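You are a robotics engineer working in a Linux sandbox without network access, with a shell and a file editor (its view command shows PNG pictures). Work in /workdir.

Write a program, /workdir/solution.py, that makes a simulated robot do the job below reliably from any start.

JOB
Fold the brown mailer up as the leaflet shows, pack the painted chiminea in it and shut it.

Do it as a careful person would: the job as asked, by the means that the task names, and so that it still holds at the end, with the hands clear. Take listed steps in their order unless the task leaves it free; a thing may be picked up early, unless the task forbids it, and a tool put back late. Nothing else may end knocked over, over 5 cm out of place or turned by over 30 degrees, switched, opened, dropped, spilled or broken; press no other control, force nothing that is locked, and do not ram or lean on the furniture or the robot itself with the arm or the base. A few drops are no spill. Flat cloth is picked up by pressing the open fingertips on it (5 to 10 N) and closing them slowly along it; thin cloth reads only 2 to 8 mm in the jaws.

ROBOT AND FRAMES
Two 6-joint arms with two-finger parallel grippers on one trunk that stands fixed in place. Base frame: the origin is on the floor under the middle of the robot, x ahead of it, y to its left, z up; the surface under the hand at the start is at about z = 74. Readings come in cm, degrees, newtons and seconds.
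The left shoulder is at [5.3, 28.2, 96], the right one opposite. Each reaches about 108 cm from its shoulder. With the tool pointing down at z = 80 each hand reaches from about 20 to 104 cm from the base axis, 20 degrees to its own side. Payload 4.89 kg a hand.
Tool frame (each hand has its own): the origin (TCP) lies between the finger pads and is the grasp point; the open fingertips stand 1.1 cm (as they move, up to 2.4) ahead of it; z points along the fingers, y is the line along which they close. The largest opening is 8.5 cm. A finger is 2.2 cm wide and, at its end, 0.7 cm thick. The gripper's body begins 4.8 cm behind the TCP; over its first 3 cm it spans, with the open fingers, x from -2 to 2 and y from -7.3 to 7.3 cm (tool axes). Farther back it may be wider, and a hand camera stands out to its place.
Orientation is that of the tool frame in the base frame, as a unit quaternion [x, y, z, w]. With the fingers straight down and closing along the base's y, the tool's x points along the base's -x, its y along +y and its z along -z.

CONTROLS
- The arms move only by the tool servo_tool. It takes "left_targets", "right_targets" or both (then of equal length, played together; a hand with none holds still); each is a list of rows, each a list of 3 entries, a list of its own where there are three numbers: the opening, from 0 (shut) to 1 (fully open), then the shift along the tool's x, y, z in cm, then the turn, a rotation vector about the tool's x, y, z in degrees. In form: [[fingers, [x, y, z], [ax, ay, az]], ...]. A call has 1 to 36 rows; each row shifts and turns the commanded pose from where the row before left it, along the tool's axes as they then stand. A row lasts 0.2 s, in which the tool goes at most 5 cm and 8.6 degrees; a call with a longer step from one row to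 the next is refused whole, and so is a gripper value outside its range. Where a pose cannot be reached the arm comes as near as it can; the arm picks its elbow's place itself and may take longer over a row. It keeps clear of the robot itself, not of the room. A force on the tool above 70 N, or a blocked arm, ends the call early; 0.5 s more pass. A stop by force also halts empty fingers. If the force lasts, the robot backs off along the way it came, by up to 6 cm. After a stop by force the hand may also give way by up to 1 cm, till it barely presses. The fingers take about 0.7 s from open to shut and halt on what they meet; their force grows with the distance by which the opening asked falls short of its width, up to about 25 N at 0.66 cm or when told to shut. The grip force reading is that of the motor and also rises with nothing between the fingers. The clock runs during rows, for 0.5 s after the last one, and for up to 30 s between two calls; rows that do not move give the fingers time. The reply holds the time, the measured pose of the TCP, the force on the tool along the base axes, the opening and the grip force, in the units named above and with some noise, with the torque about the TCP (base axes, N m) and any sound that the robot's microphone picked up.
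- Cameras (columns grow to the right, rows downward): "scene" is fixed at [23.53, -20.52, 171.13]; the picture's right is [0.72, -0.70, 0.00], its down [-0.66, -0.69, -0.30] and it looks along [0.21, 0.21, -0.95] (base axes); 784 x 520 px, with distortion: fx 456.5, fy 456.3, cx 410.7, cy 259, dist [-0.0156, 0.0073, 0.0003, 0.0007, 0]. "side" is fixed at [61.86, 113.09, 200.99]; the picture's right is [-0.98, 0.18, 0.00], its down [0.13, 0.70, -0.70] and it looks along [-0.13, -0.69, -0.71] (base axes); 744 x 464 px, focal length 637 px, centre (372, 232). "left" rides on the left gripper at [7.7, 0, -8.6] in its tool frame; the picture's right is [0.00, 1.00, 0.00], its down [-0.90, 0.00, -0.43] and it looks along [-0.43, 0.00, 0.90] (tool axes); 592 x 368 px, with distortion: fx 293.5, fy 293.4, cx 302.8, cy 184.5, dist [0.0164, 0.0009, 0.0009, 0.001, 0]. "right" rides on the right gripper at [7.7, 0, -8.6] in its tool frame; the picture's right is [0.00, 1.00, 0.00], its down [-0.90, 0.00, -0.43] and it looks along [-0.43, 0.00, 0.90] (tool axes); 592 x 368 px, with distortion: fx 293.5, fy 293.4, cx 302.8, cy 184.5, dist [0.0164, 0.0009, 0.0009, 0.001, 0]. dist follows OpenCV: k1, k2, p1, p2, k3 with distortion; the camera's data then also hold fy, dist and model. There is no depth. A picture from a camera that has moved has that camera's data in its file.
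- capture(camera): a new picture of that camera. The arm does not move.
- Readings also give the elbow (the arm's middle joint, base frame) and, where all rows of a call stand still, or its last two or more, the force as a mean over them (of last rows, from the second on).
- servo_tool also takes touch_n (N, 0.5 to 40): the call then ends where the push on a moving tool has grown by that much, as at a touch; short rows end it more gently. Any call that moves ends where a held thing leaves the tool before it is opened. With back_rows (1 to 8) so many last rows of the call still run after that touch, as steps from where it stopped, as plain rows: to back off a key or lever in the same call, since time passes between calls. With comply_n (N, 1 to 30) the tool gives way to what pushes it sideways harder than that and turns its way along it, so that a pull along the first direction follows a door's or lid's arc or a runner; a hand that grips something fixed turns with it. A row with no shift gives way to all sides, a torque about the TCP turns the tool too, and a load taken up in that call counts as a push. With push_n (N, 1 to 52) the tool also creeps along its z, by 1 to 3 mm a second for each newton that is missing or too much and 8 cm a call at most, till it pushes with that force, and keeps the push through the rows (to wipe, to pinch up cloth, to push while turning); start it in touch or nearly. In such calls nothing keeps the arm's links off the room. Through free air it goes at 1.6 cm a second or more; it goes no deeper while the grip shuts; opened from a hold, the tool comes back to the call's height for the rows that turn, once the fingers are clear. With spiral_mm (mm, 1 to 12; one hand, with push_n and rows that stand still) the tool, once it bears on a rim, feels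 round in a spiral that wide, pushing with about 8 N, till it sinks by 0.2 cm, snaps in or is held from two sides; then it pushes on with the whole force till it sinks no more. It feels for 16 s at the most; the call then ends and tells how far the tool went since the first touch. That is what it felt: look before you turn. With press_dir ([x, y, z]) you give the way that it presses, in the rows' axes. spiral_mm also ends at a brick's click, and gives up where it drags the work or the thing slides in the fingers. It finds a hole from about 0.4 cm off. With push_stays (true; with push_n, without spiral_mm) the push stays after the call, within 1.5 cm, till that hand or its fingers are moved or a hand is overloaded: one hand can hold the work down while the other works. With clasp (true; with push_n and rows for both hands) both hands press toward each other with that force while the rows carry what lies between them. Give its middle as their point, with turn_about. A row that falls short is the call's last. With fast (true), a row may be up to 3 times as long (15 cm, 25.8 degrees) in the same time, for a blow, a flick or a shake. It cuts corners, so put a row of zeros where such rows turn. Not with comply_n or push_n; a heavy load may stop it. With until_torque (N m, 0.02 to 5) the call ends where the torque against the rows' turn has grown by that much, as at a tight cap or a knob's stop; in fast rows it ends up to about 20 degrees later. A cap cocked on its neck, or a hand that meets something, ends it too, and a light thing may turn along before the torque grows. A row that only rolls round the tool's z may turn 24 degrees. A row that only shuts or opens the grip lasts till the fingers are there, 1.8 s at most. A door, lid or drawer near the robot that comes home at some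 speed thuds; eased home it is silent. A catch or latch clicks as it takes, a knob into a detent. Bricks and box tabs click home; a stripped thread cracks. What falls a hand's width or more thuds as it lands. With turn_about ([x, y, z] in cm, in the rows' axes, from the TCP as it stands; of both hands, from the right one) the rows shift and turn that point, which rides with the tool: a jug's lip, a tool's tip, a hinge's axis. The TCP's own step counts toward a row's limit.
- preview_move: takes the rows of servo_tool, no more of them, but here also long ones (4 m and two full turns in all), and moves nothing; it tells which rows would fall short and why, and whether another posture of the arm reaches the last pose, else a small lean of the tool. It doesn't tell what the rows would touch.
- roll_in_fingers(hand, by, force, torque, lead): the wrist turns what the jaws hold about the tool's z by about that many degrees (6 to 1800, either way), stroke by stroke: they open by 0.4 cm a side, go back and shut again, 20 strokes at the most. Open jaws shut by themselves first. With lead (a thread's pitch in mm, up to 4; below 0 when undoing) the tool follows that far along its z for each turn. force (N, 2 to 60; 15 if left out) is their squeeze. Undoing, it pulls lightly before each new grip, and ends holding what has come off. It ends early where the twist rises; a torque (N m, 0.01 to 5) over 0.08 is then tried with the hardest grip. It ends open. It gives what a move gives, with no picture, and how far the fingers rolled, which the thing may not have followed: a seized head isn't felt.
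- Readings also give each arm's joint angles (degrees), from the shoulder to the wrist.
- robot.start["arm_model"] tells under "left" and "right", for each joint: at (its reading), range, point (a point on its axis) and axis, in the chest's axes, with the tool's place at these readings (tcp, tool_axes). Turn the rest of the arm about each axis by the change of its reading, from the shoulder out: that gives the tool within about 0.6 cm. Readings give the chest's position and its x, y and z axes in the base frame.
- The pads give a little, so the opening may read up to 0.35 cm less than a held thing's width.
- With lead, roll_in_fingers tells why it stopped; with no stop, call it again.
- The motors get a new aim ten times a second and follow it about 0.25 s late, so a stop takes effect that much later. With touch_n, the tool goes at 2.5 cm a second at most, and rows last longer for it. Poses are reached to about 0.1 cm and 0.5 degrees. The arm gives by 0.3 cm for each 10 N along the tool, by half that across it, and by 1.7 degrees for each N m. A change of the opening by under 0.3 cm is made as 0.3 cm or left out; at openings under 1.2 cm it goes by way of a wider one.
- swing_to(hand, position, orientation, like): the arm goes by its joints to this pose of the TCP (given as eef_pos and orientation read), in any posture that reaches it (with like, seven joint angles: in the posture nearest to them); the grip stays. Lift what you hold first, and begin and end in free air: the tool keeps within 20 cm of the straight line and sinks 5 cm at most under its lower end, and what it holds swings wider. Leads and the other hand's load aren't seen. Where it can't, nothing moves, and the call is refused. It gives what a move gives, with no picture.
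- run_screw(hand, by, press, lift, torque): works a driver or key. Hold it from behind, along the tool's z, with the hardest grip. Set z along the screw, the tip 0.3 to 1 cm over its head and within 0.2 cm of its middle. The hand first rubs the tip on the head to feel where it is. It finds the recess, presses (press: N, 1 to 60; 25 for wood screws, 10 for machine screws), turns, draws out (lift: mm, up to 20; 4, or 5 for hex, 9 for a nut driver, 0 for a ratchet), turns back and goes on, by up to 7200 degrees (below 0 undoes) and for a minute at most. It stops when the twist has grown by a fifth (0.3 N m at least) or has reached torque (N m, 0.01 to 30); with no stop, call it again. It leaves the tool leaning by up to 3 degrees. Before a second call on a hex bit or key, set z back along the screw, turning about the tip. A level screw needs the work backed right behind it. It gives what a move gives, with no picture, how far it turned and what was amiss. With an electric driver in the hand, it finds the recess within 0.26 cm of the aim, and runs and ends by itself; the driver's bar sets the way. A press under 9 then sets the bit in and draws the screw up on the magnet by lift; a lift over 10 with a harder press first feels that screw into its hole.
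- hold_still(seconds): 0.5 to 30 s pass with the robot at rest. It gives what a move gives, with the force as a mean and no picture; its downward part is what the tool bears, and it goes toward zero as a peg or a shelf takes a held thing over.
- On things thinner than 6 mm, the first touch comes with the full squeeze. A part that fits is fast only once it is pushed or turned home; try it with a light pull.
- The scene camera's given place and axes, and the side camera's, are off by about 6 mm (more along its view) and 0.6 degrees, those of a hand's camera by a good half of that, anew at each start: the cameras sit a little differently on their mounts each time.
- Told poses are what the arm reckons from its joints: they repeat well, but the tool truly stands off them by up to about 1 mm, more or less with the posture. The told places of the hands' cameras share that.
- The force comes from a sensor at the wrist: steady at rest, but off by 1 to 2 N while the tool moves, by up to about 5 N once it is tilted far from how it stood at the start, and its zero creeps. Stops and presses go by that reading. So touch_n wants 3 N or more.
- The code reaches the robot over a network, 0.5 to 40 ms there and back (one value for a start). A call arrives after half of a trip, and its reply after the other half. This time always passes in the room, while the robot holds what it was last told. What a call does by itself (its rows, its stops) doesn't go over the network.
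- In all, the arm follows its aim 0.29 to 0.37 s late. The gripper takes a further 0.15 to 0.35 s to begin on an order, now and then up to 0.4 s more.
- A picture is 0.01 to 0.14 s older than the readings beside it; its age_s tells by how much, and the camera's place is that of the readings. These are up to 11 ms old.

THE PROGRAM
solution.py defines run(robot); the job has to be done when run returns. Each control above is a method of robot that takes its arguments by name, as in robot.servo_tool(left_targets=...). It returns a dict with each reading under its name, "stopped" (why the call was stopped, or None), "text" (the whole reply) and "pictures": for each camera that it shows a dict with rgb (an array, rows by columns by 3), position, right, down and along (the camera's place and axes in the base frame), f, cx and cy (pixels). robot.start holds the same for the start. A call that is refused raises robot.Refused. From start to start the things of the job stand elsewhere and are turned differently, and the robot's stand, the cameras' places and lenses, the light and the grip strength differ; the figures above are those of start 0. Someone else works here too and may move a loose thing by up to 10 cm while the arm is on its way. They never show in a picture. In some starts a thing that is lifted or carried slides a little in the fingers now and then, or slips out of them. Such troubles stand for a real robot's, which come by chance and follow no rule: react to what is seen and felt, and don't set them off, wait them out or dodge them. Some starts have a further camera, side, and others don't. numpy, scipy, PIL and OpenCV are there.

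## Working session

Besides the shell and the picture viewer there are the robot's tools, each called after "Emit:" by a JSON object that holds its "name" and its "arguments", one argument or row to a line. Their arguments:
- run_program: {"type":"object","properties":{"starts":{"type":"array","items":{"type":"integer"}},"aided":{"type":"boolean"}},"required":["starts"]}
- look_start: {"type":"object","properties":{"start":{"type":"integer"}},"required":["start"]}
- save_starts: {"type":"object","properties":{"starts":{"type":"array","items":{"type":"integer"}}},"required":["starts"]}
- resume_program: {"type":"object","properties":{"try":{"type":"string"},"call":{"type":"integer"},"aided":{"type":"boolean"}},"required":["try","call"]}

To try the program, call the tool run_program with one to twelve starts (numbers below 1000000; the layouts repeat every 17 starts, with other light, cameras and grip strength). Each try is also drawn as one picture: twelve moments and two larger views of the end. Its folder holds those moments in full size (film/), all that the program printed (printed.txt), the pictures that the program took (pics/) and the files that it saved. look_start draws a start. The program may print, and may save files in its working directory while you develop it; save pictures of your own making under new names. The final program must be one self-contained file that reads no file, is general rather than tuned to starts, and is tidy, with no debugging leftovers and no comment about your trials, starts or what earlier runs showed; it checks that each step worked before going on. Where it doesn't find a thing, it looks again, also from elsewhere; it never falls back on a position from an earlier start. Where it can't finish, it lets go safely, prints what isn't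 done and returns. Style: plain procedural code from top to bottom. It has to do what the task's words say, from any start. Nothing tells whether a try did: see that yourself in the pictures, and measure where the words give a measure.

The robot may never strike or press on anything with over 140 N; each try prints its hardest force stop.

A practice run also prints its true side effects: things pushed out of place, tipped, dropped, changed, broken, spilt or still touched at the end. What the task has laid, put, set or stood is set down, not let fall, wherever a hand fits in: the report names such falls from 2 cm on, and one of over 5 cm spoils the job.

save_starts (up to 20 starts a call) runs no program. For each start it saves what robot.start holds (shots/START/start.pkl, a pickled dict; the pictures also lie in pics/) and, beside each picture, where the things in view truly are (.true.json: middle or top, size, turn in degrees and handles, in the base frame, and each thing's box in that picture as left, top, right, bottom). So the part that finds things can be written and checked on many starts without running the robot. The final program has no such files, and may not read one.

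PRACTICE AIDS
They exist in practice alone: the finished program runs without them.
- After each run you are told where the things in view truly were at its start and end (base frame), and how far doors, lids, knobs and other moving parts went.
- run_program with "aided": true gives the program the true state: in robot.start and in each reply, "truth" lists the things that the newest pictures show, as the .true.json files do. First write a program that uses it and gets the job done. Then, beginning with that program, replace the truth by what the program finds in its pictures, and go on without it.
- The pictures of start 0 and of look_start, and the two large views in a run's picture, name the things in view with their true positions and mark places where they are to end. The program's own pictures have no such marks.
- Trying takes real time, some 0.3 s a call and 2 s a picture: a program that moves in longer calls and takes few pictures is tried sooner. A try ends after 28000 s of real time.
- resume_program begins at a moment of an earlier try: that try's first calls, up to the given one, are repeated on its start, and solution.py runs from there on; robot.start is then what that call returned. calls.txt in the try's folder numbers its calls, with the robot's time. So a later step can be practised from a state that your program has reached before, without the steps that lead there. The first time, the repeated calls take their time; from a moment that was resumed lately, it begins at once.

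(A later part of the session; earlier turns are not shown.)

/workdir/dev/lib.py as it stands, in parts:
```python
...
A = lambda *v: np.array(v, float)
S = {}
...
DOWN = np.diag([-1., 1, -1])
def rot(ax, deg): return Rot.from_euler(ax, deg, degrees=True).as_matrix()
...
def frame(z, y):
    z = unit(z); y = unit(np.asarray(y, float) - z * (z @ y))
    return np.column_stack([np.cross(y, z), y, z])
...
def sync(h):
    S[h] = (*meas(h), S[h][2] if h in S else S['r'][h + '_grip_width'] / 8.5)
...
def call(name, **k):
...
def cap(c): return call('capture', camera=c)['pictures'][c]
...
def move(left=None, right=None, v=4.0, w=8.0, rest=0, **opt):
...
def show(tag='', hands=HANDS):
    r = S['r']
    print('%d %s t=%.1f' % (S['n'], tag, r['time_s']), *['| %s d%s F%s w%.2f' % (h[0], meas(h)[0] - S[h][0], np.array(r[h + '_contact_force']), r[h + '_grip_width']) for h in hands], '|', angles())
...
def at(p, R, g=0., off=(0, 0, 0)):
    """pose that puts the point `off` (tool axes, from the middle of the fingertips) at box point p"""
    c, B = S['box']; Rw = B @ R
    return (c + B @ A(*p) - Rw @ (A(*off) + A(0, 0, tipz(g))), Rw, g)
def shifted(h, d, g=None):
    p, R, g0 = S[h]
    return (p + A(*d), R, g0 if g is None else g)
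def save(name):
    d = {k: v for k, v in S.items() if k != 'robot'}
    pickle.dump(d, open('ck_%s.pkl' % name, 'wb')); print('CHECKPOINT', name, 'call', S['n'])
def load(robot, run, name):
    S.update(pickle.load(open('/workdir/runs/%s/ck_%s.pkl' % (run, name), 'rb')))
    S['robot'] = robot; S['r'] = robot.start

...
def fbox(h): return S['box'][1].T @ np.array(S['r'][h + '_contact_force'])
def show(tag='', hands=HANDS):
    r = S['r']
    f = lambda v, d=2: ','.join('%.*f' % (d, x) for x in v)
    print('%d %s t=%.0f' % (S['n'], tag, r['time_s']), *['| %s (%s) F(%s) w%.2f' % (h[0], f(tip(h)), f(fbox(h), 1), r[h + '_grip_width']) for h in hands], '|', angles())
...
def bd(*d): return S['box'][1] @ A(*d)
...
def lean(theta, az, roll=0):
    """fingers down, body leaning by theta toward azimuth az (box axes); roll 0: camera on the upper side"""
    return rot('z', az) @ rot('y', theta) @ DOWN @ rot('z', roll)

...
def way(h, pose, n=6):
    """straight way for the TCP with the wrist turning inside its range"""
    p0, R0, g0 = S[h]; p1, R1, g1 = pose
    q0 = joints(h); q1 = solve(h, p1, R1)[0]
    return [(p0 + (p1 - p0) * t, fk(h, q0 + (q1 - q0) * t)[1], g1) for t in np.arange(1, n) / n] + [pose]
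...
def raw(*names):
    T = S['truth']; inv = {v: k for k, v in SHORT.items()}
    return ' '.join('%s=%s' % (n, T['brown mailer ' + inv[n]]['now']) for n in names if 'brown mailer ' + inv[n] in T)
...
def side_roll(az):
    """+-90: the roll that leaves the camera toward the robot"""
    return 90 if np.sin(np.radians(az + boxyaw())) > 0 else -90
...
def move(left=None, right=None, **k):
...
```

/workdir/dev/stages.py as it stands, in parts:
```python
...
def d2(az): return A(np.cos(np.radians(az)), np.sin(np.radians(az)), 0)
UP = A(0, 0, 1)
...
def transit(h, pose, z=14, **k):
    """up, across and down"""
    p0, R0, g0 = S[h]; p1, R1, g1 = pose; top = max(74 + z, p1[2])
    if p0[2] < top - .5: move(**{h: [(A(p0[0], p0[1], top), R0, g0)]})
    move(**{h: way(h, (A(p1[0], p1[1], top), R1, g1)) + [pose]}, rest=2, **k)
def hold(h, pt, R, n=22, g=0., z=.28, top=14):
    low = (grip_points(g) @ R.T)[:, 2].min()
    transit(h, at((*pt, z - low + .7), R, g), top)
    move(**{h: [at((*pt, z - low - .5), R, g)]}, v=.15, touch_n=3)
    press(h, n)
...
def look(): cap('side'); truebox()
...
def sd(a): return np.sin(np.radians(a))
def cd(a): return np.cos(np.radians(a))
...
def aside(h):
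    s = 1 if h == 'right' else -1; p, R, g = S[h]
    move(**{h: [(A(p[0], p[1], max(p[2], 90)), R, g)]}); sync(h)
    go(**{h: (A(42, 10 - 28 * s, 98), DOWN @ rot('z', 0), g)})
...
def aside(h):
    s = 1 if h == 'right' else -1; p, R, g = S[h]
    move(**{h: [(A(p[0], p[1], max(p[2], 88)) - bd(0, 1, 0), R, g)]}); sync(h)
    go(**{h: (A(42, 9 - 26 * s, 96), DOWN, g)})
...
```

Emit:
{"name": "resume_program", "arguments": {
  "try": "060_start16",
  "call": 225,
  "aided": true
}}

```text
start 16: the program ran to its end; ended at 496 s after 8 calls; force stops 0; side effects: none; picture: runs/061_start16/film.png
truly, at the start (base frame, cm): brown mailer middle [30.9, 16.0, 74.1], turned -79.0 degrees; painted chiminea middle [38.6, -10.2, 75.3], turned -70.0 degrees; brown mailer inside top [31.3, 16.1, 74.3], turned -79.0 degrees; mailer leaflet middle [70.3, 26.6, 87.3], turned -94.0 degrees; brown mailer right lid wing middle [47.6, 10.0, 74.1], turned to 0.0 degrees (shut 90.0, open 0.0); brown mailer right back ear middle [40.2, 7.4, 74.1], turned to 0.0 degrees (shut 90.0, open 0.0); brown mailer right inner wall middle [33.9, -0.3, 74.1], turned to 0.0 degrees (shut 90.0, open 0.0); brown mailer right wall top middle [33.4, 2.5, 74.1], turned to -0.0 degrees (shut 90.0, open 0.0); brown mailer left lid wing middle [44.3, 27.7, 74.1], turned to 0.0 degrees (shut 90.0, open 0.0); brown mailer right outer wall middle [32.9, 5.3, 74.1], turned to -0.0 degrees (shut 90.0, open 0.0); brown mailer tuck flap middle [52.9, 20.2, 74.1], turned to -0.0 degrees (shut 90.0, open 0.0); brown mailer lid middle [45.9, 18.8, 74.1], turned to -0.0 degrees (shut 90.0, open 0.0); brown mailer left back ear middle [36.4, 27.5, 74.1], turned to 0.0 degrees (shut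 90.0, open 0.0); brown mailer back wall middle [38.5, 17.5, 74.1], turned to -0.0 degrees (shut 90.0, open 0.0); brown mailer right front ear middle [25.3, 4.6, 74.1], turned to -0.0 degrees (shut 90.0, open 0.0); brown mailer left inner wall middle [27.8, 32.3, 74.1], turned to -0.0 degrees (shut 90.0, open 0.0)
truly, at the end (base frame, cm): brown mailer middle [46.2, 9.2, 74.1], turned -91.0 degrees; painted chiminea middle [50.0, -23.2, 75.3], turned 0.0 degrees; brown mailer inside top [46.6, 9.2, 74.3], turned -91.0 degrees; brown mailer right lid wing middle [53.2, 0.0, 83.9], turned to -1.0 degrees (shut 90.0, open 0.0); brown mailer right wall top middle [46.1, 1.2, 79.2], turned to 91.4 degrees (shut 90.0, open 0.0); brown mailer right outer wall middle [46.0, 0.8, 76.7], turned to 89.4 degrees (shut 90.0, open 0.0); brown mailer right inner wall middle [46.1, 1.5, 76.8], turned to 87.7 degrees (shut 90.0, open 0.0); brown mailer right front ear middle [43.1, 1.2, 76.6], turned to 89.4 degrees (shut 90.0, open 0.0); brown mailer left lid wing middle [53.5, 18.1, 83.9], turned to 0.2 degrees (shut 90.0, open 0.0); brown mailer left wall top middle [46.4, 17.2, 79.2], turned to 92.1 degrees (shut 90.0, open 0.0); drive roller middle [48.1, -44.5, 76.2], turned 179.0 degrees; brown mailer left outer wall middle [46.4, 17.5, 76.7], turned to 89.4 degrees (shut 90.0, open 0.0); brown mailer left inner wall middle [46.4, 16.8, 76.8], turned to 87.1 degrees (shut 90.0, open 0.0); roller rest middle [44.5, -43.5, 74.6], turned -90.0 degrees; idle roller middle [41.1, -43.5, 76.2], turned -179.0 degrees; brown mailer lid middle [53.3, 9.0, 83.9], turned to -21.9 degrees (shut 90.0, open 0.0)
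truly, parts that move: brown mailer right lid wing turns from 90 (shut) to 0 (open) degrees: 0 at the start, -1.1 to 0 on the way, -1 at the end; brown mailer right back ear turns from 90 (shut) to 0 (open) degrees: 0 at the start, 0 to 95.2 on the way, 89.4 at the end; brown mailer right inner wall turns from 90 (shut) to 0 (open) degrees: 0 at the start, 0 to 130.8 on the way, 87.7 at the end; brown mailer right wall top turns from 90 (shut) to 0 (open) degrees: -0 at the start, -0.3 to 92.8 on the way, 91.4 at the end; brown mailer left lid wing turns from 90 (shut) to 0 (open) degrees: 0 at the start, 0 to 0.2 on the way, 0.2 at the end; brown mailer right outer wall turns from 90 (shut) to 0 (open) degrees: -0 at the start, -0 to 90.6 on the way, 89.4 at the end; brown mailer tuck flap turns from 90 (shut) to 0 (open) degrees: -0 at the start, -0 to 5 on the way, 5 at the end; brown mailer lid turns from 90 (shut) to 0 (open) degrees: -0 at the start, -21.9 to -0 on the way, -21.9 at the end
```

```bash
cd /workdir; python - <<'E'
import cv2,glob,numpy as np
fs=sorted(glob.glob('runs/061*/pics/*right.png'))[-4:]
ims=[cv2.resize(cv2.imread(f)[84:284,190:415],None,fx=2,fy=2,interpolation=cv2.INTER_CUBIC) for f in fs]
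cv2.imwrite('/tmp/a.png',np.vstack([np.hstack(ims[:2]),np.hstack(ims[2:])]))
E
```

```text
(no output)
```

View /tmp/a.png

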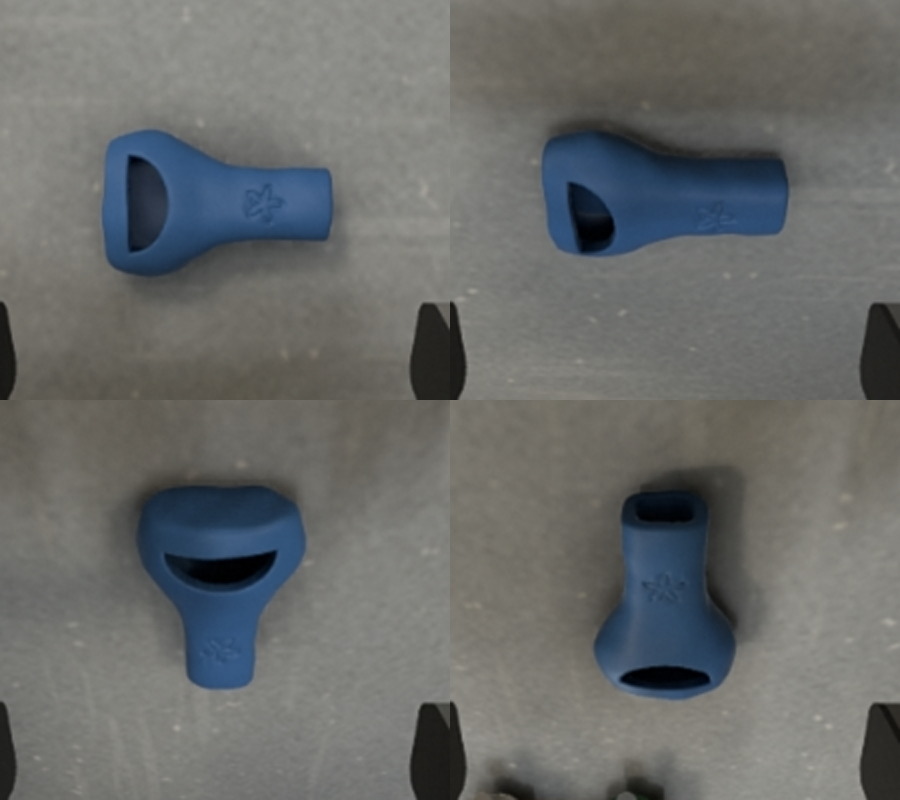

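```bash
cd /workdir; cat >> dev/stages.py <<'E'
def pack():
    t = S['truth']['painted chiminea']; c = A(*t['centre'][:2], 74); n = d2(t['yaw'] + 90)
    R = rot('z', t['yaw'] + 90) @ DOWN
    if R[1, 0] > 0: R = R @ rot('z', 180)
    p = c + n * 1.6 + UP * (.6 + 2.35)
    transit('right', (p + UP * 3, R, .6)); move(right=[(p, R, .6)], rest=1)
    move(right=[(p, R, 0.)], rest=4); w = S['r']['right_grip_width']; print('chim grip', w)
    k = (R.T @ n)[0]; R1 = frame(A(0, 0, -1), A(0, -1, 0))
    if R1[0, 0] < 0: R1 = R1 @ rot('z', 180)
    P = lambda Y, z, g=0.: at((1.6 * k, Y, z), R1, g)
    move(right=[(p + UP * 8, R, 0.), P(-1.5, 8.6), P(-.6, 3), P(-.6, 1.4)], v=3, rest=2)
    move(right=[P(-.6, .3)], v=.15, touch_n=4); show('down', ['right'])
    g = (w + .9) / 8.5
    move(right=[shifted('right', (0, 0, .1), g)], rest=4); move(right=[shifted('right', bd(0, -.3, 3)), shifted('right', bd(0, -1.5, 9))], v=2); sync('right')
    print(S['truth']['painted chiminea'])
def lid_pose(h, b, a, w, X=None, tau=0, d=0):
    """pinch of the lid leaning back by b, fingertips at a from its hinge and d on along the tuck folded by tau"""
    s = 1 if h == 'right' else -1; X = 2.5 * s if X is None else X
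    u = A(0, sd(b), cd(b)); t = A(0, sd(b - tau), cd(b - tau))
    R = np.column_stack([A(s, 0, 0), np.cross(-t, A(s, 0, 0)), -t])
    return at(A(X, 5.13, 5.24) + u * a + t * d, R, w / 8.5)
def hold_lid(h, b):
    transit(h, lid_pose(h, b - 5, 17, 5), 24)
    move(**{h: [lid_pose(h, b, 14, 5), lid_pose(h, b, 8.2, 4)]}, v=2.5, rest=1)
    move(**{h: [lid_pose(h, b, 8.2, 0)]}, rest=4); show('lid held', [h])
    move(**{h: [lid_pose(h, x, 8.2, 0) for x in np.linspace(b, 0, 5)[1:]]}, rest=2); show('upright', [h])
def wing(s, top=168, secs=2, r=3.3, z=11.2, th=65):
    h = 'right' if s > 0 else 'left'; az = 90 - 90 * s; roll = side_roll(az); R = lean(th, az, roll)
    out = [at((s * 15, 7.5, z + 1), R, 0.), at((s * 10.5, 7.3, z), R, 0.)]
    for e in np.linspace(0, top, 13):
        k = 1.1 * abs(cd(e)) + .45 * sd(e) + .05
        R = lean(th, az - s * np.interp(e, (110, 168), (0, 10)), roll)
        out.append(at((s * (7.2 + r * cd(e) + k * sd(e)), 5.13 - r * sd(e) + k * cd(e), z), R, 0.))
    transit(h, at((s * 18, 5, z + 3), lean(th, az, roll), 0.), 18)
    q = move(**{h: out}, v=2, rest=2); show('wing', [h]); call('hold_still', seconds=secs)
    move(**{h: [at((s * 4.5, 1, z), R, 0.), at((s * 5, -1.5, z), R, 0.), at((s * 14, -2, z + 3), R, 0.)]}, v=2, rest=2); show('free', [h])
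def hold_top(h, n=14):
    s = 1 if h == 'right' else -1; az = 90 - 90 * s
    hold(h, (s * 7.75, -1.), lean(40, az, side_roll(az)), n, z=5.38, top=12); show('top', [h])
def straddle(lam, tau, s1=3.5, s2=2.9, th=None, w=None, X=0., gap=0.):
    C = A(5.13, 5.24) + 9.95 * A(-cd(lam), sd(lam)); k = lam - tau
    P1 = C - s1 * A(-cd(lam), sd(lam)) + (.14 + gap) * A(sd(lam), cd(lam)); P2 = C + s2 * A(-cd(k), sd(k)) + .14 * A(sd(k), cd(k))
    e = P2 - P1
    if th is None: th = np.degrees(np.arctan2(e[1], -e[0]))
    if w is None: w = np.linalg.norm(e)
    z = A(0, -sd(th), -cd(th)); R = np.column_stack([A(1, 0, 0), np.cross(z, A(1, 0, 0)), z])
    return at((X, *(P1 + w / 2 * A(-cd(th), sd(th)))), R, w / 8.5)
E
cat > solution.py <<'E'
import sys,re; sys.path.insert(0,'/workdir/dev')
from stages import *
def run(robot):
    load(robot,'060_start16','i')
    pack(); aside('right'); look(); show('packed'); save('j')
    hold_lid('left',22); wing(1)
    move(left=[lid_pose('left',x,8.2,0) for x in (6,12,18)]+[lid_pose('left',18,8.2,3)]*4+[lid_pose('left',18,17,3)],rest=2); show('let go'); aside('left')
    hold_lid('right',19); wing(-1); hold_top('left'); cap('side'); save('k')
E
```

```text
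(no output)
```

Emit:
{"name": "resume_program", "arguments": {
  "try": "060_start16",
  "call": 225,
  "aided": true
}}

```text
start 16: the program ran to its end; ended at 567 s after 35 calls; force stops 0; side effects: order box lid is still touched; order box flap is still touched; order box left roll is still touched; picture: runs/062_start16/film.png
truly, at the start (base frame, cm): brown mailer middle [30.9, 16.0, 74.1], turned -79.0 degrees; painted chiminea middle [38.6, -10.2, 75.3], turned -70.0 degrees; brown mailer inside top [31.3, 16.1, 74.3], turned -79.0 degrees; mailer leaflet middle [70.3, 26.6, 87.3], turned -94.0 degrees; brown mailer right lid wing middle [47.6, 10.0, 74.1], turned to 0.0 degrees (shut 90.0, open 0.0); brown mailer right back ear middle [40.2, 7.4, 74.1], turned to 0.0 degrees (shut 90.0, open 0.0); brown mailer right inner wall middle [33.9, -0.3, 74.1], turned to 0.0 degrees (shut 90.0, open 0.0); brown mailer right wall top middle [33.4, 2.5, 74.1], turned to -0.0 degrees (shut 90.0, open 0.0); brown mailer left lid wing middle [44.3, 27.7, 74.1], turned to 0.0 degrees (shut 90.0, open 0.0); brown mailer right outer wall middle [32.9, 5.3, 74.1], turned to -0.0 degrees (shut 90.0, open 0.0); brown mailer tuck flap middle [52.9, 20.2, 74.1], turned to -0.0 degrees (shut 90.0, open 0.0); brown mailer lid middle [45.9, 18.8, 74.1], turned to -0.0 degrees (shut 90.0, open 0.0); brown mailer left back ear middle [36.4, 27.5, 74.1], turned to 0.0 degrees (shut 90.0, open 0.0); brown mailer back wall middle [38.5, 17.5, 74.1], turned to -0.0 degrees (shut 90.0, open 0.0); brown mailer right front ear middle [25.3, 4.6, 74.1], turned to -0.0 degrees (shut 90.0, open 0.0); brown mailer left inner wall middle [27.8, 32.3, 74.1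], turned to -0.0 degrees (shut 90.0, open 0.0)
truly, at the end (base frame, cm): brown mailer middle [46.2, 9.1, 74.2], turned -91.0 degrees; painted chiminea middle [45.3, 9.1, 75.6], turned -1.0 degrees; brown mailer inside top [46.6, 9.1, 74.3], turned -91.0 degrees; brown mailer left wall top middle [46.4, 17.1, 79.2], turned to 92.0 degrees (shut 90.0, open 0.0); brown mailer tuck flap middle [51.3, 9.0, 91.4], turned to 0.3 degrees (shut 90.0, open 0.0); brown mailer left outer wall middle [46.4, 17.5, 76.7], turned to 89.5 degrees (shut 90.0, open 0.0); brown mailer left inner wall middle [46.4, 16.8, 76.8], turned to 87.2 degrees (shut 90.0, open 0.0); brown mailer left front ear middle [43.4, 17.2, 76.6], turned to 89.4 degrees (shut 90.0, open 0.0); brown mailer left lid wing middle [49.6, 16.1, 84.3], turned to 93.6 degrees (shut 90.0, open 0.0); brown mailer lid middle [51.3, 9.0, 84.2], turned to -0.8 degrees (shut 90.0, open 0.0); brown mailer right lid wing middle [49.3, 1.9, 84.3], turned to 93.3 degrees (shut 90.0, open 0.0); brown mailer front wall middle [41.0, 9.2, 76.7], turned to 89.5 degrees (shut 90.0, open 0.0); brown mailer back wall middle [51.3, 9.0, 76.7], turned to 90.7 degrees (shut 90.0, open 0.0); brown mailer right wall top middle [46.0, 1.1, 79.2], turned to 91.3 degrees (shut 90.0, open 0.0); brown mailer right inner wall middle [46.0, 1.5, 76.8], turned to 87.9 degrees (shut 90.0, open 0.0); brown mailer right outer wall middle [46.0, 0.8, 76.7], turned to 89.4 degrees (shut 90.0, open 0.0)
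truly, parts that move: brown mailer right lid wing turns from 90 (shut) to 0 (open) degrees: 0 at the start, -1 to 165.2 on the way, 93.3 at the end; brown mailer right back ear turns from 90 (shut) to 0 (open) degrees: 0 at the start, 0 to 0 on the way, 0 at the end; brown mailer right inner wall turns from 90 (shut) to 0 (open) degrees: 0 at the start, 0 to 87.9 on the way, 87.9 at the end; brown mailer right wall top turns from 90 (shut) to 0 (open) degrees: -0 at the start, -0 to 91.4 on the way, 91.3 at the end; brown mailer left lid wing turns from 90 (shut) to 0 (open) degrees: 0 at the start, 0 to 165.8 on the way, 93.6 at the end; brown mailer right outer wall turns from 90 (shut) to 0 (open) degrees: -0 at the start, -0 to 89.4 on the way, 89.4 at the end; brown mailer tuck flap turns from 90 (shut) to 0 (open) degrees: -0 at the start, -0.8 to 5 on the way, 0.3 at the end; brown mailer lid turns from 90 (shut) to 0 (open) degrees: -0 at the start, -21.9 to -0 on the way, -0.8 at the end
 F(-0.6,0.6,0.3) w3.33 | F=89 B=89 lid=-22 tuck=5 LFe=89? RFe=89? LBe=89 RBe=89? Lo=89 Lt=92 Li=87 Ro=89 Rt=91 Ri=88 Rw=-1 box [46.2, 9.2, 74.1] -91.0 t0
{'name': 'painted chiminea', 'centre': [45.5, 9.2, 75.6], 'size': [5.4, 8.1, 2.6], 'yaw': -1.0, 'tilt': 0, 'foot_top_z': [74.3, 76.9], 'n': 232}
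235 packed t=503 | l (-25.67,-4.46,19.67) F(0.6,0.2,-0.3) w0.00 | r (26.21,-3.78,19.77) F(-0.9,0.4,-0.8) w4.22 | F=89? B=89? lid=-22 tuck=5 LFe=89? RFe=89? LBe=89 RBe=89? Lo=89 Lt=92 Li=87 Ro=89 Rt=91 Ri=88 Rw=-1 box [46.2, 9.2, 74.1] -91.0 t0
CHECKPOINT j call 235
239 lid held t=512 | l (-2.38,8.31,12.92) F(0.7,-0.9,0.6) w0.26 | F=89 B=89 lid=-21 LFe=89? RFe=89? LBe=89 RBe=89? Lo=89 Lt=92 Li=87 Ro=89 Rt=91 Ri=88 Rw=-1 box [46.2, 9.2, 74.1] -91.0 t0
240 upright t=514 | l (-2.39,5.18,13.57) F(0.2,0.9,0.6) w0.26 | F=89 B=91 lid=-1 LFe=89? RFe=89? LBe=89 RBe=89? Lo=89 Lt=92 Li=87 Ro=89 Rt=91 Ri=88 Rw=-1 box [46.3, 9.2, 74.2] -91.0 t0
242 wing t=522 | r (4.22,3.22,11.28) F(2.1,-0.4,1.4) w0.00 | F=89 B=91 lid=-1 LFe=89? RFe=89? LBe=89 RBe=89? Lo=89 Lt=92 Li=87 Ro=89 Rt=91 Ri=88 Rw=165 box [46.3, 9.2, 74.2] -91.0 t0
244 free t=528 | r (13.95,-2.09,14.22) F(1.2,1.4,1.1) w0.00 | F=90 B=91 lid=-1 LFe=89? RFe=89? LBe=89 RBe=89? Lo=89 Lt=92 Li=87 Ro=89 Rt=91 Ri=88 Rw=93 box [46.3, 9.2, 74.2] -91.0 t0
245 let go t=531 | l (-2.39,10.40,21.51) F(0.4,-0.6,-0.6) w3.00 | r (13.95,-2.08,14.23) F(1.1,1.3,1.6) w0.00 | F=90 B=91 lid=-15 LFe=89? RFe=89? LBe=89 RBe=89? Lo=89 Lt=92 Li=87 Ro=89 Rt=91 Ri=88 Rw=93 box [46.3, 9.2, 74.1] -92.0 t0
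251 lid held t=545 | r (2.47,7.81,13.07) F(-0.7,0.7,-0.3) w0.26 | F=90 B=90 lid=-17 LFe=89? RFe=89? LBe=89 RBe=89? Lo=89 Lt=92 Li=87 Ro=89 Rt=91 Ri=88 Rw=93 box [46.1, 9.2, 74.4] -91.0 t2
252 upright t=546 | r (2.52,5.11,13.55) F(-0.9,1.0,-0.5) w0.26 | F=90 B=90 lid=-1 LFe=89? RFe=89? LBe=89 RBe=89? Lo=89 Lt=92 Li=87 Ro=89 Rt=91 Ri=88 Rw=93 box [46.2, 9.1, 74.2] -91.0 t1
254 wing t=555 | l (-4.14,3.13,11.27) F(-0.4,-4.7,-1.5) w0.00 | F=90 B=90 lid=-1 LFe=89? RFe=89? LBe=89 RBe=89? Lo=89 Lt=92 Li=87 Ro=89 Rt=91 Ri=88 Lw=166 Rw=93 box [46.2, 9.1, 74.2] -91.0 t1
256 free t=560 | l (-13.95,-2.12,14.34) F(0.5,-1.8,-0.9) w0.00 | F=90 B=91 lid=-1 LFe=89? RFe=89? LBe=89 RBe=89? Lo=89 Lt=92 Li=87 Ro=89 Rt=91 Ri=88 Lw=94 Rw=93 box [46.2, 9.2, 74.2] -91.0 t0
259 top t=567 | l (-7.69,-1.09,5.54) F(-0.1,-0.8,13.4) w0.00 | F=90 B=91 LFe=89? RFe=89? LBe=89 RBe=89? Lo=90 Lt=92 Li=87 Ro=89 Rt=91 Ri=88 Lw=94 Rw=93 box [46.2, 9.1, 74.2] -91.0 t0
CHECKPOINT k call 260
```

```bash
cd /workdir; cat >> dev/stages.py <<'E'
def tuck(top=105, b1=25):
    h = 'right'; T = lambda b, tau, w=0, d=1.7: lid_pose(h, b, 9.95, w, tau=tau, d=d)
    move(right=[lid_pose(h, 0, 8.2, 1.4)] * 4 + [T(0, 0, 1.4)], v=1.5, rest=1); move(right=[T(0, 0)], rest=4); show('tuck held', [h])
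    move(right=[T(b1 * min(1, t / 60), t) for t in np.linspace(0, top, 15)[1:]], w=6, rest=4); show('tuck over', [h])
    move(right=[T(15, t) for t in np.linspace(top, 55, 7)[1:]] + [T(15, 55, 3)] * 4 + [T(15, 55, 3, 7)], w=6, rest=2); show('tuck free', [h])
def close(v=False):
    h = 'right'
    first = [straddle(l, 55, th=th, w=8.2, gap=gp) for l, th, gp in ((105, 10, 2), (105, 10, .6), (95, 12, 0), (85, 16, 0), (75, 22, 0), (65, 28, 0), (54, 34, 0))]
    p = first[0]; move(right=[shifted(h, bd(0, -2, 7), 8.2 / 8.5)]); move(right=way(h, (p[0] + UP * 9, p[1], p[2])) + first, v=2.5, rest=1); show('54', [h])
    move(right=[straddle(54, 55, th=34, w=5.8)], rest=4); show('jaws', [h])
    steps = [(52, 55), (48, 64), (44, 73), (40, 82), (36, 91), (33, 99), (30, 106), (27, 107), (24, 106), (21.5, 105)]
    for l, t in steps:
        move(right=[straddle(l, t)], v=1, w=4, rest=2); print(l, t, fbox(h), S['r']['right_grip_width'], raw('lid', 'tuck', 'Rw', 'Lw', 'F'))
    save('l'); cap('left')
    for l, th, w in ((21.5, -25, 5.5), (17, -15, 6.5), (12, -8, 6.5), (6, -3, 6.5), (0, 0, 6.5), (-3, 0, 6.5)):
        move(right=[straddle(l, 90, th=th, w=w)], v=1, w=4, rest=3); print(l, fbox(h), S['r']['right_grip_width'], raw('lid', 'tuck', 'Rw', 'Lw', 'F'))
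    call('hold_still', seconds=15)
    move(right=[shifted(h, (0, 0, 8))], v=1, rest=2); show('off')
E
cat > solution.py <<'E'
import sys,re; sys.path.insert(0,'/workdir/dev')
from stages import *
def run(robot):
    load(robot,'062_start16','k')
    tuck(); save('m'); close(); aside('left'); aside('right'); cap('side'); show('end'); call('hold_still',seconds=30); cap('side'); show('later')
E
```

```text
(no output)
```

Emit:
{"name": "resume_program", "arguments": {
  "try": "062_start16",
  "call": 260,
  "aided": true
}}

```text
start 16: the program ran to its end; ended at 674 s after 33 calls; force stops 0; side effects: none; picture: runs/063_start16/film.png
truly, at the start (base frame, cm): brown mailer middle [30.9, 16.0, 74.1], turned -79.0 degrees; painted chiminea middle [38.6, -10.2, 75.3], turned -70.0 degrees; brown mailer inside top [31.3, 16.1, 74.3], turned -79.0 degrees; mailer leaflet middle [70.3, 26.6, 87.3], turned -94.0 degrees; brown mailer right lid wing middle [47.6, 10.0, 74.1], turned to 0.0 degrees (shut 90.0, open 0.0); brown mailer right back ear middle [40.2, 7.4, 74.1], turned to 0.0 degrees (shut 90.0, open 0.0); brown mailer right inner wall middle [33.9, -0.3, 74.1], turned to 0.0 degrees (shut 90.0, open 0.0); brown mailer right wall top middle [33.4, 2.5, 74.1], turned to -0.0 degrees (shut 90.0, open 0.0); brown mailer left lid wing middle [44.3, 27.7, 74.1], turned to 0.0 degrees (shut 90.0, open 0.0); brown mailer right outer wall middle [32.9, 5.3, 74.1], turned to -0.0 degrees (shut 90.0, open 0.0); brown mailer tuck flap middle [52.9, 20.2, 74.1], turned to -0.0 degrees (shut 90.0, open 0.0); brown mailer lid middle [45.9, 18.8, 74.1], turned to -0.0 degrees (shut 90.0, open 0.0); brown mailer left back ear middle [36.4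, 27.5, 74.1], turned to 0.0 degrees (shut 90.0, open 0.0); brown mailer back wall middle [38.5, 17.5, 74.1], turned to -0.0 degrees (shut 90.0, open 0.0); brown mailer right front ear middle [25.3, 4.6, 74.1], turned to -0.0 degrees (shut 90.0, open 0.0); brown mailer left inner wall middle [27.8, 32.3, 74.1], turned to -0.0 degrees (shut 90.0, open 0.0)
truly, at the end (base frame, cm): brown mailer middle [47.3, 9.3, 74.1], turned -86.0 degrees; painted chiminea middle [46.4, 9.1, 75.6], turned 5.0 degrees; brown mailer inside top [47.7, 9.3, 74.3], turned -86.0 degrees; brown mailer left lid wing middle [46.7, 16.3, 80.9], turned to 93.5 degrees (shut 90.0, open 0.0); brown mailer left wall top middle [46.8, 17.3, 79.2], turned to 91.9 degrees (shut 90.0, open 0.0); brown mailer right lid wing middle [47.8, 2.2, 80.9], turned to 93.2 degrees (shut 90.0, open 0.0); brown mailer right wall top middle [47.9, 1.3, 79.2], turned to 90.9 degrees (shut 90.0, open 0.0); brown mailer left outer wall middle [46.8, 17.6, 76.7], turned to 89.5 degrees (shut 90.0, open 0.0); brown mailer left front ear middle [43.8, 17.0, 76.6], turned to 89.6 degrees (shut 90.0, open 0.0); brown mailer right outer wall middle [47.9, 0.9, 76.7], turned to 89.4 degrees (shut 90.0, open 0.0); brown mailer left inner wall middle [46.8, 16.9, 76.8], turned to 87.3 degrees (shut 90.0, open 0.0); brown mailer right inner wall middle [47.9, 1.6, 76.8], turned to 88.3 degrees (shut 90.0, open 0.0); brown mailer tuck flap middle [42.5, 8.9, 86.2], turned to 16.0 degrees (shut 90.0, open 0.0); brown mailer lid middle [48.4, 9.3, 82.3], turned to 51.0 degrees (shut 90.0, open 0.0); cap block middle [30.0, -38.0, 75.5], turned -90.0 degrees; mailer leaflet middle [70.3, 26.6, 87.3], turned -94.0 degrees
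truly, parts that move: brown mailer right lid wing turns from 90 (shut) to 0 (open) degrees: 0 at the start, -1 to 165.2 on the way, 93.2 at the end; brown mailer right back ear turns from 90 (shut) to 0 (open) degrees: 0 at the start, 0 to 0 on the way, 0 at the end; brown mailer right inner wall turns from 90 (shut) to 0 (open) degrees: 0 at the start, 0 to 88.3 on the way, 88.3 at the end; brown mailer right wall top turns from 90 (shut) to 0 (open) degrees: -0 at the start, -0 to 91.4 on the way, 90.9 at the end; brown mailer left lid wing turns from 90 (shut) to 0 (open) degrees: 0 at the start, 0 to 165.8 on the way, 93.5 at the end; brown mailer right outer wall turns from 90 (shut) to 0 (open) degrees: -0 at the start, -0 to 89.4 on the way, 89.4 at the end; brown mailer tuck flap turns from 90 (shut) to 0 (open) degrees: -0 at the start, -0.8 to 103.3 on the way, 16 at the end; brown mailer lid turns from 90 (shut) to 0 (open) degrees: -0 at the start, -21.9 to 89.3 on the way, 51 at the end
9 Rt=91 Ri=88 Lw=94 Rw=93 box [46.3, 9.1, 74.1] -91.0 t0
CHECKPOINT m call 264
266 54 t=590 | r (-0.05,-1.96,12.96) F(0.1,3.1,1.6) w8.32 | F=90 B=92 lid=32 tuck=54 LFe=89? RFe=89? LBe=89 RBe=89? Lo=90 Lt=92 Li=87 Ro=89 Rt=91 Ri=88 Lw=94 Rw=93 box [46.2, 9.1, 74.1] -91.0 t0
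267 jaws t=591 | r (0.01,-0.98,12.19) F(-0.8,2.6,-0.1) w5.84 | F=90 B=92 lid=33 tuck=53 LFe=89? RFe=89? LBe=89 RBe=89? Lo=90 Lt=92 Li=87 Ro=89 Rt=91 Ri=88 Lw=94 Rw=93 box [46.2, 9.1, 74.1] -91.0 t0
52 55 [-0.22  0.9   2.1 ] 5.84 lid=35.0 tuck=56.3 Rw=93.3 Lw=93.6 F=89.6
48 64 [-0.61  0.39  1.6 ] 5.51 lid=39.5 tuck=65.4 Rw=93.3 Lw=93.6 F=89.6
44 73 [-0.71  0.59  0.9 ] 5.25 lid=43.6 tuck=72.7 Rw=93.3 Lw=93.6 F=89.6
40 82 [ 0.21 -0.8   2.  ] 5.02 lid=48.0 tuck=80.7 Rw=93.2 Lw=93.6 F=89.6
36 91 [-0.38 -0.91  1.7 ] 4.72 lid=52.0 tuck=88.1 Rw=93.2 Lw=93.6 F=89.6
33 99 [-0.27 -1.8   2.1 ] 4.46 lid=55.1 tuck=94.7 Rw=93.2 Lw=93.6 F=89.6
30 106 [-0.38 -1.11  2.2 ] 3.99 lid=57.5 tuck=102.6 Rw=93.2 Lw=93.6 F=89.6
27 107 [-1.16 -2.02  2.1 ] 3.99 lid=60.5 tuck=102.8 Rw=93.2 Lw=93.6 F=89.6
24 106 [-0.7   0.19  3.  ] 3.99 lid=63.3 tuck=102.6 Rw=93.2 Lw=93.6 F=89.6
21.5 105 [-0.71  0.29  8.2 ] 4.12 lid=63.3 tuck=102.7 Rw=93.2 Lw=93.6 F=89.6
CHECKPOINT l call 277
21.5 [-1.5   0.07  2.3 ] 5.64 lid=65.8 tuck=86.3 Rw=93.2 Lw=93.6 F=89.4
17 [1.23 3.92 4.6 ] 6.93 lid=65.4 tuck=64.5 Rw=93.2 Lw=93.6 F=89.4
12 [ 4.5  -0.22 11.7 ] 7.29 lid=65.7 tuck=53.7 Rw=93.2 Lw=93.6 F=89.4
6 [ 2.76 -3.65 17.  ] 7.56 lid=69.9 tuck=42.1 Rw=93.2 Lw=93.6 F=89.4
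   #283 stopped in row 4 (right hand): the held thing left the tool; the commanded pose is now the measured one
0 [-0.09 -0.5   2.5 ] 6.57 lid=89.3 tuck=12.1 Rw=93.2 Lw=93.5 F=89.5
-3 [0.57 1.51 7.8 ] 6.63 lid=88.4 tuck=13.1 Rw=93.2 Lw=93.5 F=89.5
286 off t=636 | l (-7.82,-1.01,5.49) F(-1.9,-1.0,14.3) w0.00 | r (-0.01,-4.61,13.04) F(-0.3,-0.1,-0.9) w6.53 | F=90 B=92 lid=85 tuck=16 LFe=90 RFe=89? LBe=91 RBe=89? Lo=90 Lt=92 Li=87 Ro=89? Rt=91 Ri=88 Lw=94 Rw=93 box [47.4, 9.6, 74.1] -87.0 t0
291 end t=643 | l (-25.78,-4.54,19.63) F(0.5,0.2,-0.2) w0.00 | r (26.31,-3.69,20.15) F(-0.3,0.5,-0.5) w6.53 | F=90? B=91? lid=51 tuck=16 LFe=90 RFe=89? LBe=89 RBe=89? Lo=90 Lt=92 Li=87 Ro=89 Rt=91 Ri=88 Lw=94 Rw=93 box [47.3, 9.3, 74.1] -86.0 t0
293 later t=674 | l (-25.79,-4.52,19.63) F(0.1,0.4,-0.3) w0.00 | r (26.32,-3.65,20.12) F(-0.3,0.4,-0.1) w6.53 | F=90? B=91? lid=51 tuck=16 LFe=90 RFe=89? LBe=89 RBe=89? Lo=90 Lt=92 Li=87 Ro=89 Rt=91 Ri=88 Lw=94 Rw=93 box [47.3, 9.3, 74.1] -86.0 t0
```

```bash
cd /workdir; cat >> dev/stages.py <<'E'
def close(top=118, secs=15):
    h = 'right'
    first = [straddle(l, 55, th=th, w=8.2, gap=gp) for l, th, gp in ((105, 10, 2), (105, 10, .6), (95, 12, 0), (85, 16, 0), (75, 22, 0), (65, 28, 0), (54, 34, 0))]
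    p = first[0]; move(right=[shifted(h, bd(0, -2, 7), 8.2 / 8.5)]); move(right=way(h, (p[0] + UP * 9, p[1], p[2])) + first, v=2.5, rest=1); show('54', [h])
    move(right=[straddle(54, 55, th=34, w=5.8)], rest=4); show('jaws', [h])
    steps = [(52, 55), (48, 66), (44, 78), (40, 90), (36, 100), (33, 110), (30, top), (26, top), (22, top), (19, top - 3)]
    for l, t in steps:
        move(right=[straddle(l, t, s2=2.6)], v=1, w=4, rest=2); print(l, t, fbox(h), S['r']['right_grip_width'], raw('lid', 'tuck', 'B', 'F'))
    save('l'); cap('left')
    for l, th, w in ((19, -25, 5.5), (15, -15, 6.5), (10, -8, 6.5), (5, -3, 6.5), (0, 0, 6.5), (-3, 0, 6.5)):
        move(right=[straddle(l, 90, th=th, w=w)], v=1, w=4, rest=3); print(l, fbox(h), S['r']['right_grip_width'], raw('lid', 'tuck', 'B', 'F'))
    call('hold_still', seconds=secs)
    move(right=[shifted(h, (0, 0, 8))], v=1, rest=2); show('off')
E
cat > solution.py <<'E'
import sys,re; sys.path.insert(0,'/workdir/dev')
from stages import *
def run(robot):
    load(robot,'063_start16','m')
    close(); aside('left'); aside('right'); cap('side'); print(raw('lid','tuck','B','F')); call('hold_still',seconds=30); cap('side'); print(raw('lid','tuck','B','F'))
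E
```

```text
(no output)
```

Emit:
{"name": "resume_program", "arguments": {
  "try": "063_start16",
  "call": 264,
  "aided": true
}}

```text
start 16: the program ran to its end; ended at 673 s after 29 calls; force stops 0; side effects: none; picture: runs/064_start16/film.png
truly, at the start (base frame, cm): brown mailer middle [30.9, 16.0, 74.1], turned -79.0 degrees; painted chiminea middle [38.6, -10.2, 75.3], turned -70.0 degrees; brown mailer inside top [31.3, 16.1, 74.3], turned -79.0 degrees; mailer leaflet middle [70.3, 26.6, 87.3], turned -94.0 degrees; brown mailer right lid wing middle [47.6, 10.0, 74.1], turned to 0.0 degrees (shut 90.0, open 0.0); brown mailer right back ear middle [40.2, 7.4, 74.1], turned to 0.0 degrees (shut 90.0, open 0.0); brown mailer right inner wall middle [33.9, -0.3, 74.1], turned to 0.0 degrees (shut 90.0, open 0.0); brown mailer right wall top middle [33.4, 2.5, 74.1], turned to -0.0 degrees (shut 90.0, open 0.0); brown mailer left lid wing middle [44.3, 27.7, 74.1], turned to 0.0 degrees (shut 90.0, open 0.0); brown mailer right outer wall middle [32.9, 5.3, 74.1], turned to -0.0 degrees (shut 90.0, open 0.0); brown mailer tuck flap middle [52.9, 20.2, 74.1], turned to -0.0 degrees (shut 90.0, open 0.0); brown mailer lid middle [45.9, 18.8, 74.1], turned to -0.0 degrees (shut 90.0, open 0.0); brown mailer left back ear middle [36.4, 27.5, 74.1], turned to 0.0 degrees (shut 90.0, open 0.0); brown mailer back wall middle [38.5, 17.5, 74.1], turned to -0.0 degrees (shut 90.0, open 0.0); brown mailer right front ear middle [25.3, 4.6, 74.1], turned to -0.0 degrees (shut 90.0, open 0.0); brown mailer left inner wall middle [27.8, 32.3, 74.1], turned to -0.0 degrees (shut 90.0, open 0.0)
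truly, at the end (base frame, cm): brown mailer middle [46.2, 9.2, 74.1], turned -91.0 degrees; painted chiminea middle [45.3, 9.2, 75.6], turned -1.0 degrees; brown mailer left wall top middle [46.4, 17.2, 79.2], turned to 91.9 degrees (shut 90.0, open 0.0); brown mailer right wall top middle [46.1, 1.1, 79.2], turned to 91.0 degrees (shut 90.0, open 0.0); brown mailer left front ear middle [43.4, 17.2, 76.6], turned to 89.4 degrees (shut 90.0, open 0.0); brown mailer left outer wall middle [46.4, 17.5, 76.7], turned to 89.4 degrees (shut 90.0, open 0.0); brown mailer right outer wall middle [46.1, 0.8, 76.7], turned to 89.4 degrees (shut 90.0, open 0.0); brown mailer left inner wall middle [46.3, 16.8, 76.8], turned to 87.2 degrees (shut 90.0, open 0.0); brown mailer left lid wing middle [46.4, 16.2, 77.2], turned to 93.6 degrees (shut 90.0, open 0.0); brown mailer right inner wall middle [46.1, 1.5, 76.8], turned to 88.2 degrees (shut 90.0, open 0.0); brown mailer right lid wing middle [46.1, 2.1, 77.2], turned to 93.2 degrees (shut 90.0, open 0.0); brown mailer lid middle [46.3, 9.2, 79.0], turned to 91.5 degrees (shut 90.0, open 0.0); mailer leaflet middle [70.3, 26.6, 87.3], turned -94.0 degrees; cap block middle [30.0, -38.0, 75.5], turned -90.0 degrees; brown mailer front wall middle [41.0, 9.3, 76.7], turned to 89.4 degrees (shut 90.0, open 0.0); brown mailer tuck flap middle [41.3, 9.3, 76.6], turned to 88.0 degrees (shut 90.0, open 0.0)
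truly, parts that move: brown mailer right lid wing turns from 90 (shut) to 0 (open) degrees: 0 at the start, 0 to 93.3 on the way, 93.2 at the end; brown mailer right back ear turns from 90 (shut) to 0 (open) degrees: 0 at the start, 0 to 89.4 on the way, 89.4 at the end; brown mailer right inner wall turns from 90 (shut) to 0 (open) degrees: 0 at the start, 0 to 88.2 on the way, 88.2 at the end; brown mailer right wall top turns from 90 (shut) to 0 (open) degrees: -0 at the start, -0 to 91.3 on the way, 91 at the end; brown mailer left lid wing turns from 90 (shut) to 0 (open) degrees: 0 at the start, 0 to 93.6 on the way, 93.6 at the end; brown mailer right outer wall turns from 90 (shut) to 0 (open) degrees: -0 at the start, -0 to 89.4 on the way, 89.4 at the end; brown mailer tuck flap turns from 90 (shut) to 0 (open) degrees: -0 at the start, -0 to 113.3 on the way, 88 at the end; brown mailer lid turns from 90 (shut) to 0 (open) degrees: -0 at the start, -21.8 to 91.5 on the way, 91.5 at the end
266 54 t=590 | r (0.00,-1.93,12.99) F(-0.3,3.3,1.0) w8.32 | F=90 B=92 lid=32 tuck=54 LFe=89 RFe=89? LBe=89? RBe=89? Lo=90 Lt=92 Li=87 Ro=89 Rt=91 Ri=88 Lw=94 Rw=93 box [46.2, 9.1, 74.1] -91.0 t0
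267 jaws t=591 | r (-0.02,-0.95,12.20) F(-0.1,2.7,-0.3) w5.84 | F=90 B=92 lid=33 tuck=54 LFe=89 RFe=89? LBe=89? RBe=89? Lo=90 Lt=92 Li=87 Ro=89 Rt=91 Ri=88 Lw=94 Rw=93 box [46.2, 9.1, 74.2] -91.0 t0
52 55 [-0.51  0.69  1.5 ] 5.54 lid=35.3 tuck=55.9 B=91.5 F=89.6
48 66 [-0.8   0.09  1.8 ] 5.28 lid=39.9 tuck=65.0 B=91.5 F=89.6
44 78 [-0.69 -0.71  1.7 ] 5.02 lid=44.4 tuck=74.4 B=91.5 F=89.6
40 90 [-0.88 -1.12  1.8 ] 4.65 lid=48.0 tuck=85.2 B=91.5 F=89.6
36 100 [-0.17 -1.6   2.4 ] 4.29 lid=52.1 tuck=95.8 B=91.4 F=89.6
33 110 [-0.76 -2.41  2.5 ] 3.8 lid=55.7 tuck=104.0 B=90.9 F=89.6
30 118 [-0.68 -1.41  2.5 ] 3.43 lid=58.2 tuck=113.2 B=90.8 F=89.6
26 118 [-1.48 -1.03  2.8 ] 3.4 lid=62.2 tuck=113.3 B=90.8 F=89.6
22 118 [-1.49 -0.53  2.  ] 3.43 lid=66.5 tuck=112.9 B=90.6 F=89.6
19 115 [-1.07 -1.82  2.  ] 3.63 lid=68.9 tuck=108.8 B=91.0 F=89.6
CHECKPOINT l call 277
19 [-0.21  0.4  -0.1 ] 5.51 lid=72.2 tuck=102.0 B=91.4 F=89.6
15 [0.48 1.31 1.3 ] 6.57 lid=72.2 tuck=101.9 B=91.4 F=89.6
10 [-0.82  1.29  2.5 ] 6.57 lid=77.4 tuck=99.6 B=91.4 F=89.6
5 [0.1 0.  2.3] 6.57 lid=82.5 tuck=96.3 B=91.4 F=89.6
0 [-0.51  0.39  2.4 ] 6.53 lid=87.5 tuck=92.0 B=91.2 F=89.3
-3 [-0.61  0.59  2.5 ] 6.57 lid=91.5 tuck=88.0 B=91.2 F=89.3
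286 off t=636 | l (-7.73,-1.08,5.54) F(0.2,-1.3,13.4) w0.00 | r (-0.02,-4.65,13.04) F(-0.2,0.3,-0.9) w6.53 | F=89 B=91 lid=92 tuck=88 LFe=89 RFe=89? LBe=89? RBe=89? Lo=90 Lt=92 Li=87 Ro=89 Rt=91 Ri=88 Lw=94 Rw=93 box [46.2, 9.2, 74.1] -91.0 t0
lid=91.5 tuck=88.0 B=91.1 F=89.4
lid=91.5 tuck=88.0 B=91.1 F=89.4
```

View /workdir/runs/064_start16/film.png

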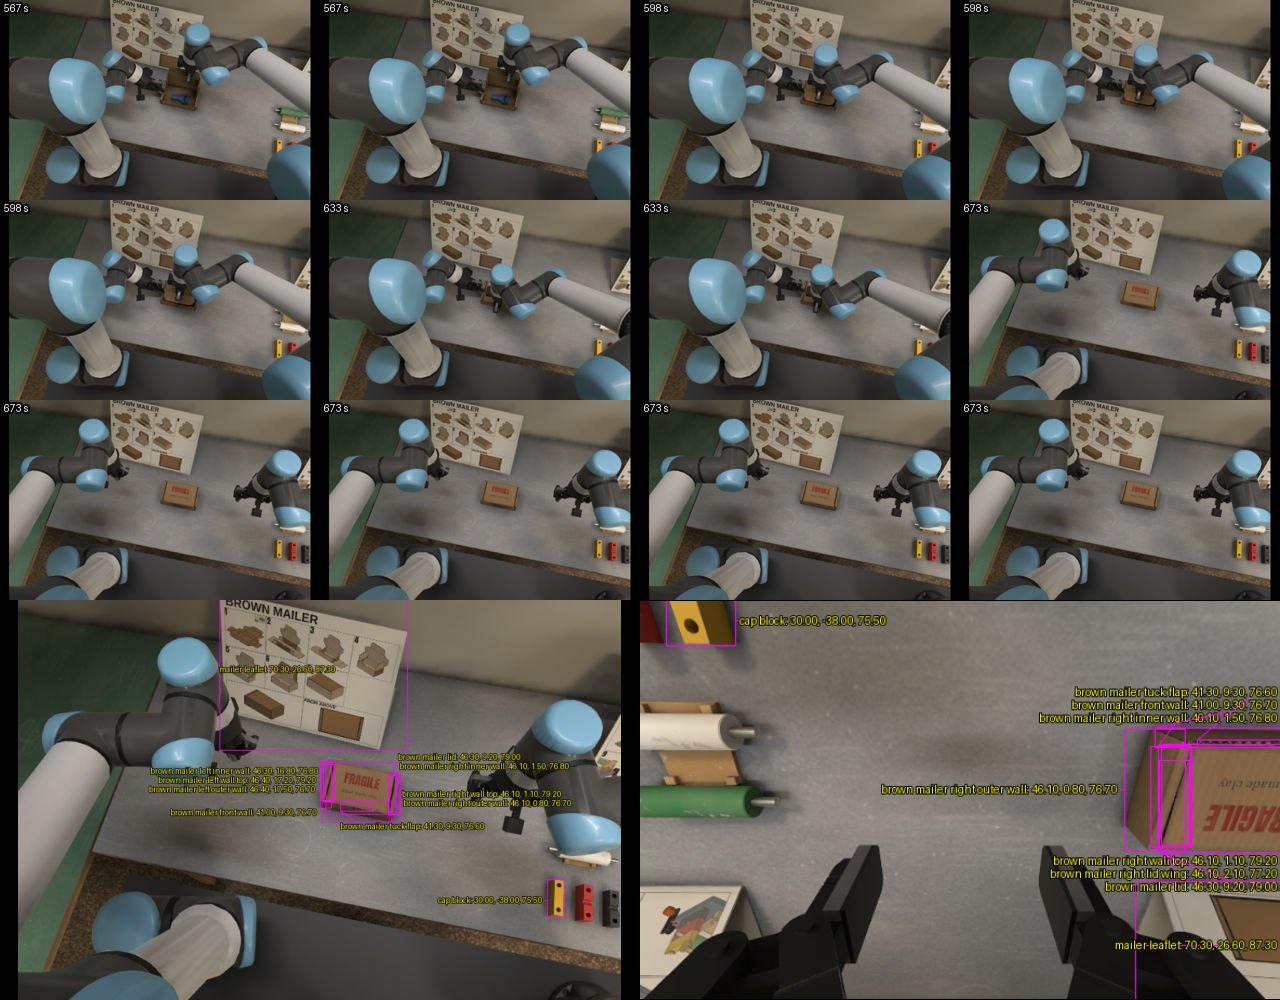

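```bash
cd /workdir
python - <<'E'
import cv2,glob,numpy as np
ims=[cv2.resize(cv2.imread('/workdir/shots/%d/pics/000_scene.png'%i),(523,347),interpolation=cv2.INTER_AREA) for i in range(17)]
ims.append(ims[0]*0)
cv2.imwrite('/tmp/a.png',np.vstack([np.hstack(ims[i:i+3]) for i in range(0,9,3)]))
cv2.imwrite('/tmp/b.png',np.vstack([np.hstack(ims[i:i+3]) for i in range(9,18,3)]))
E
```

```text
(no output)
```

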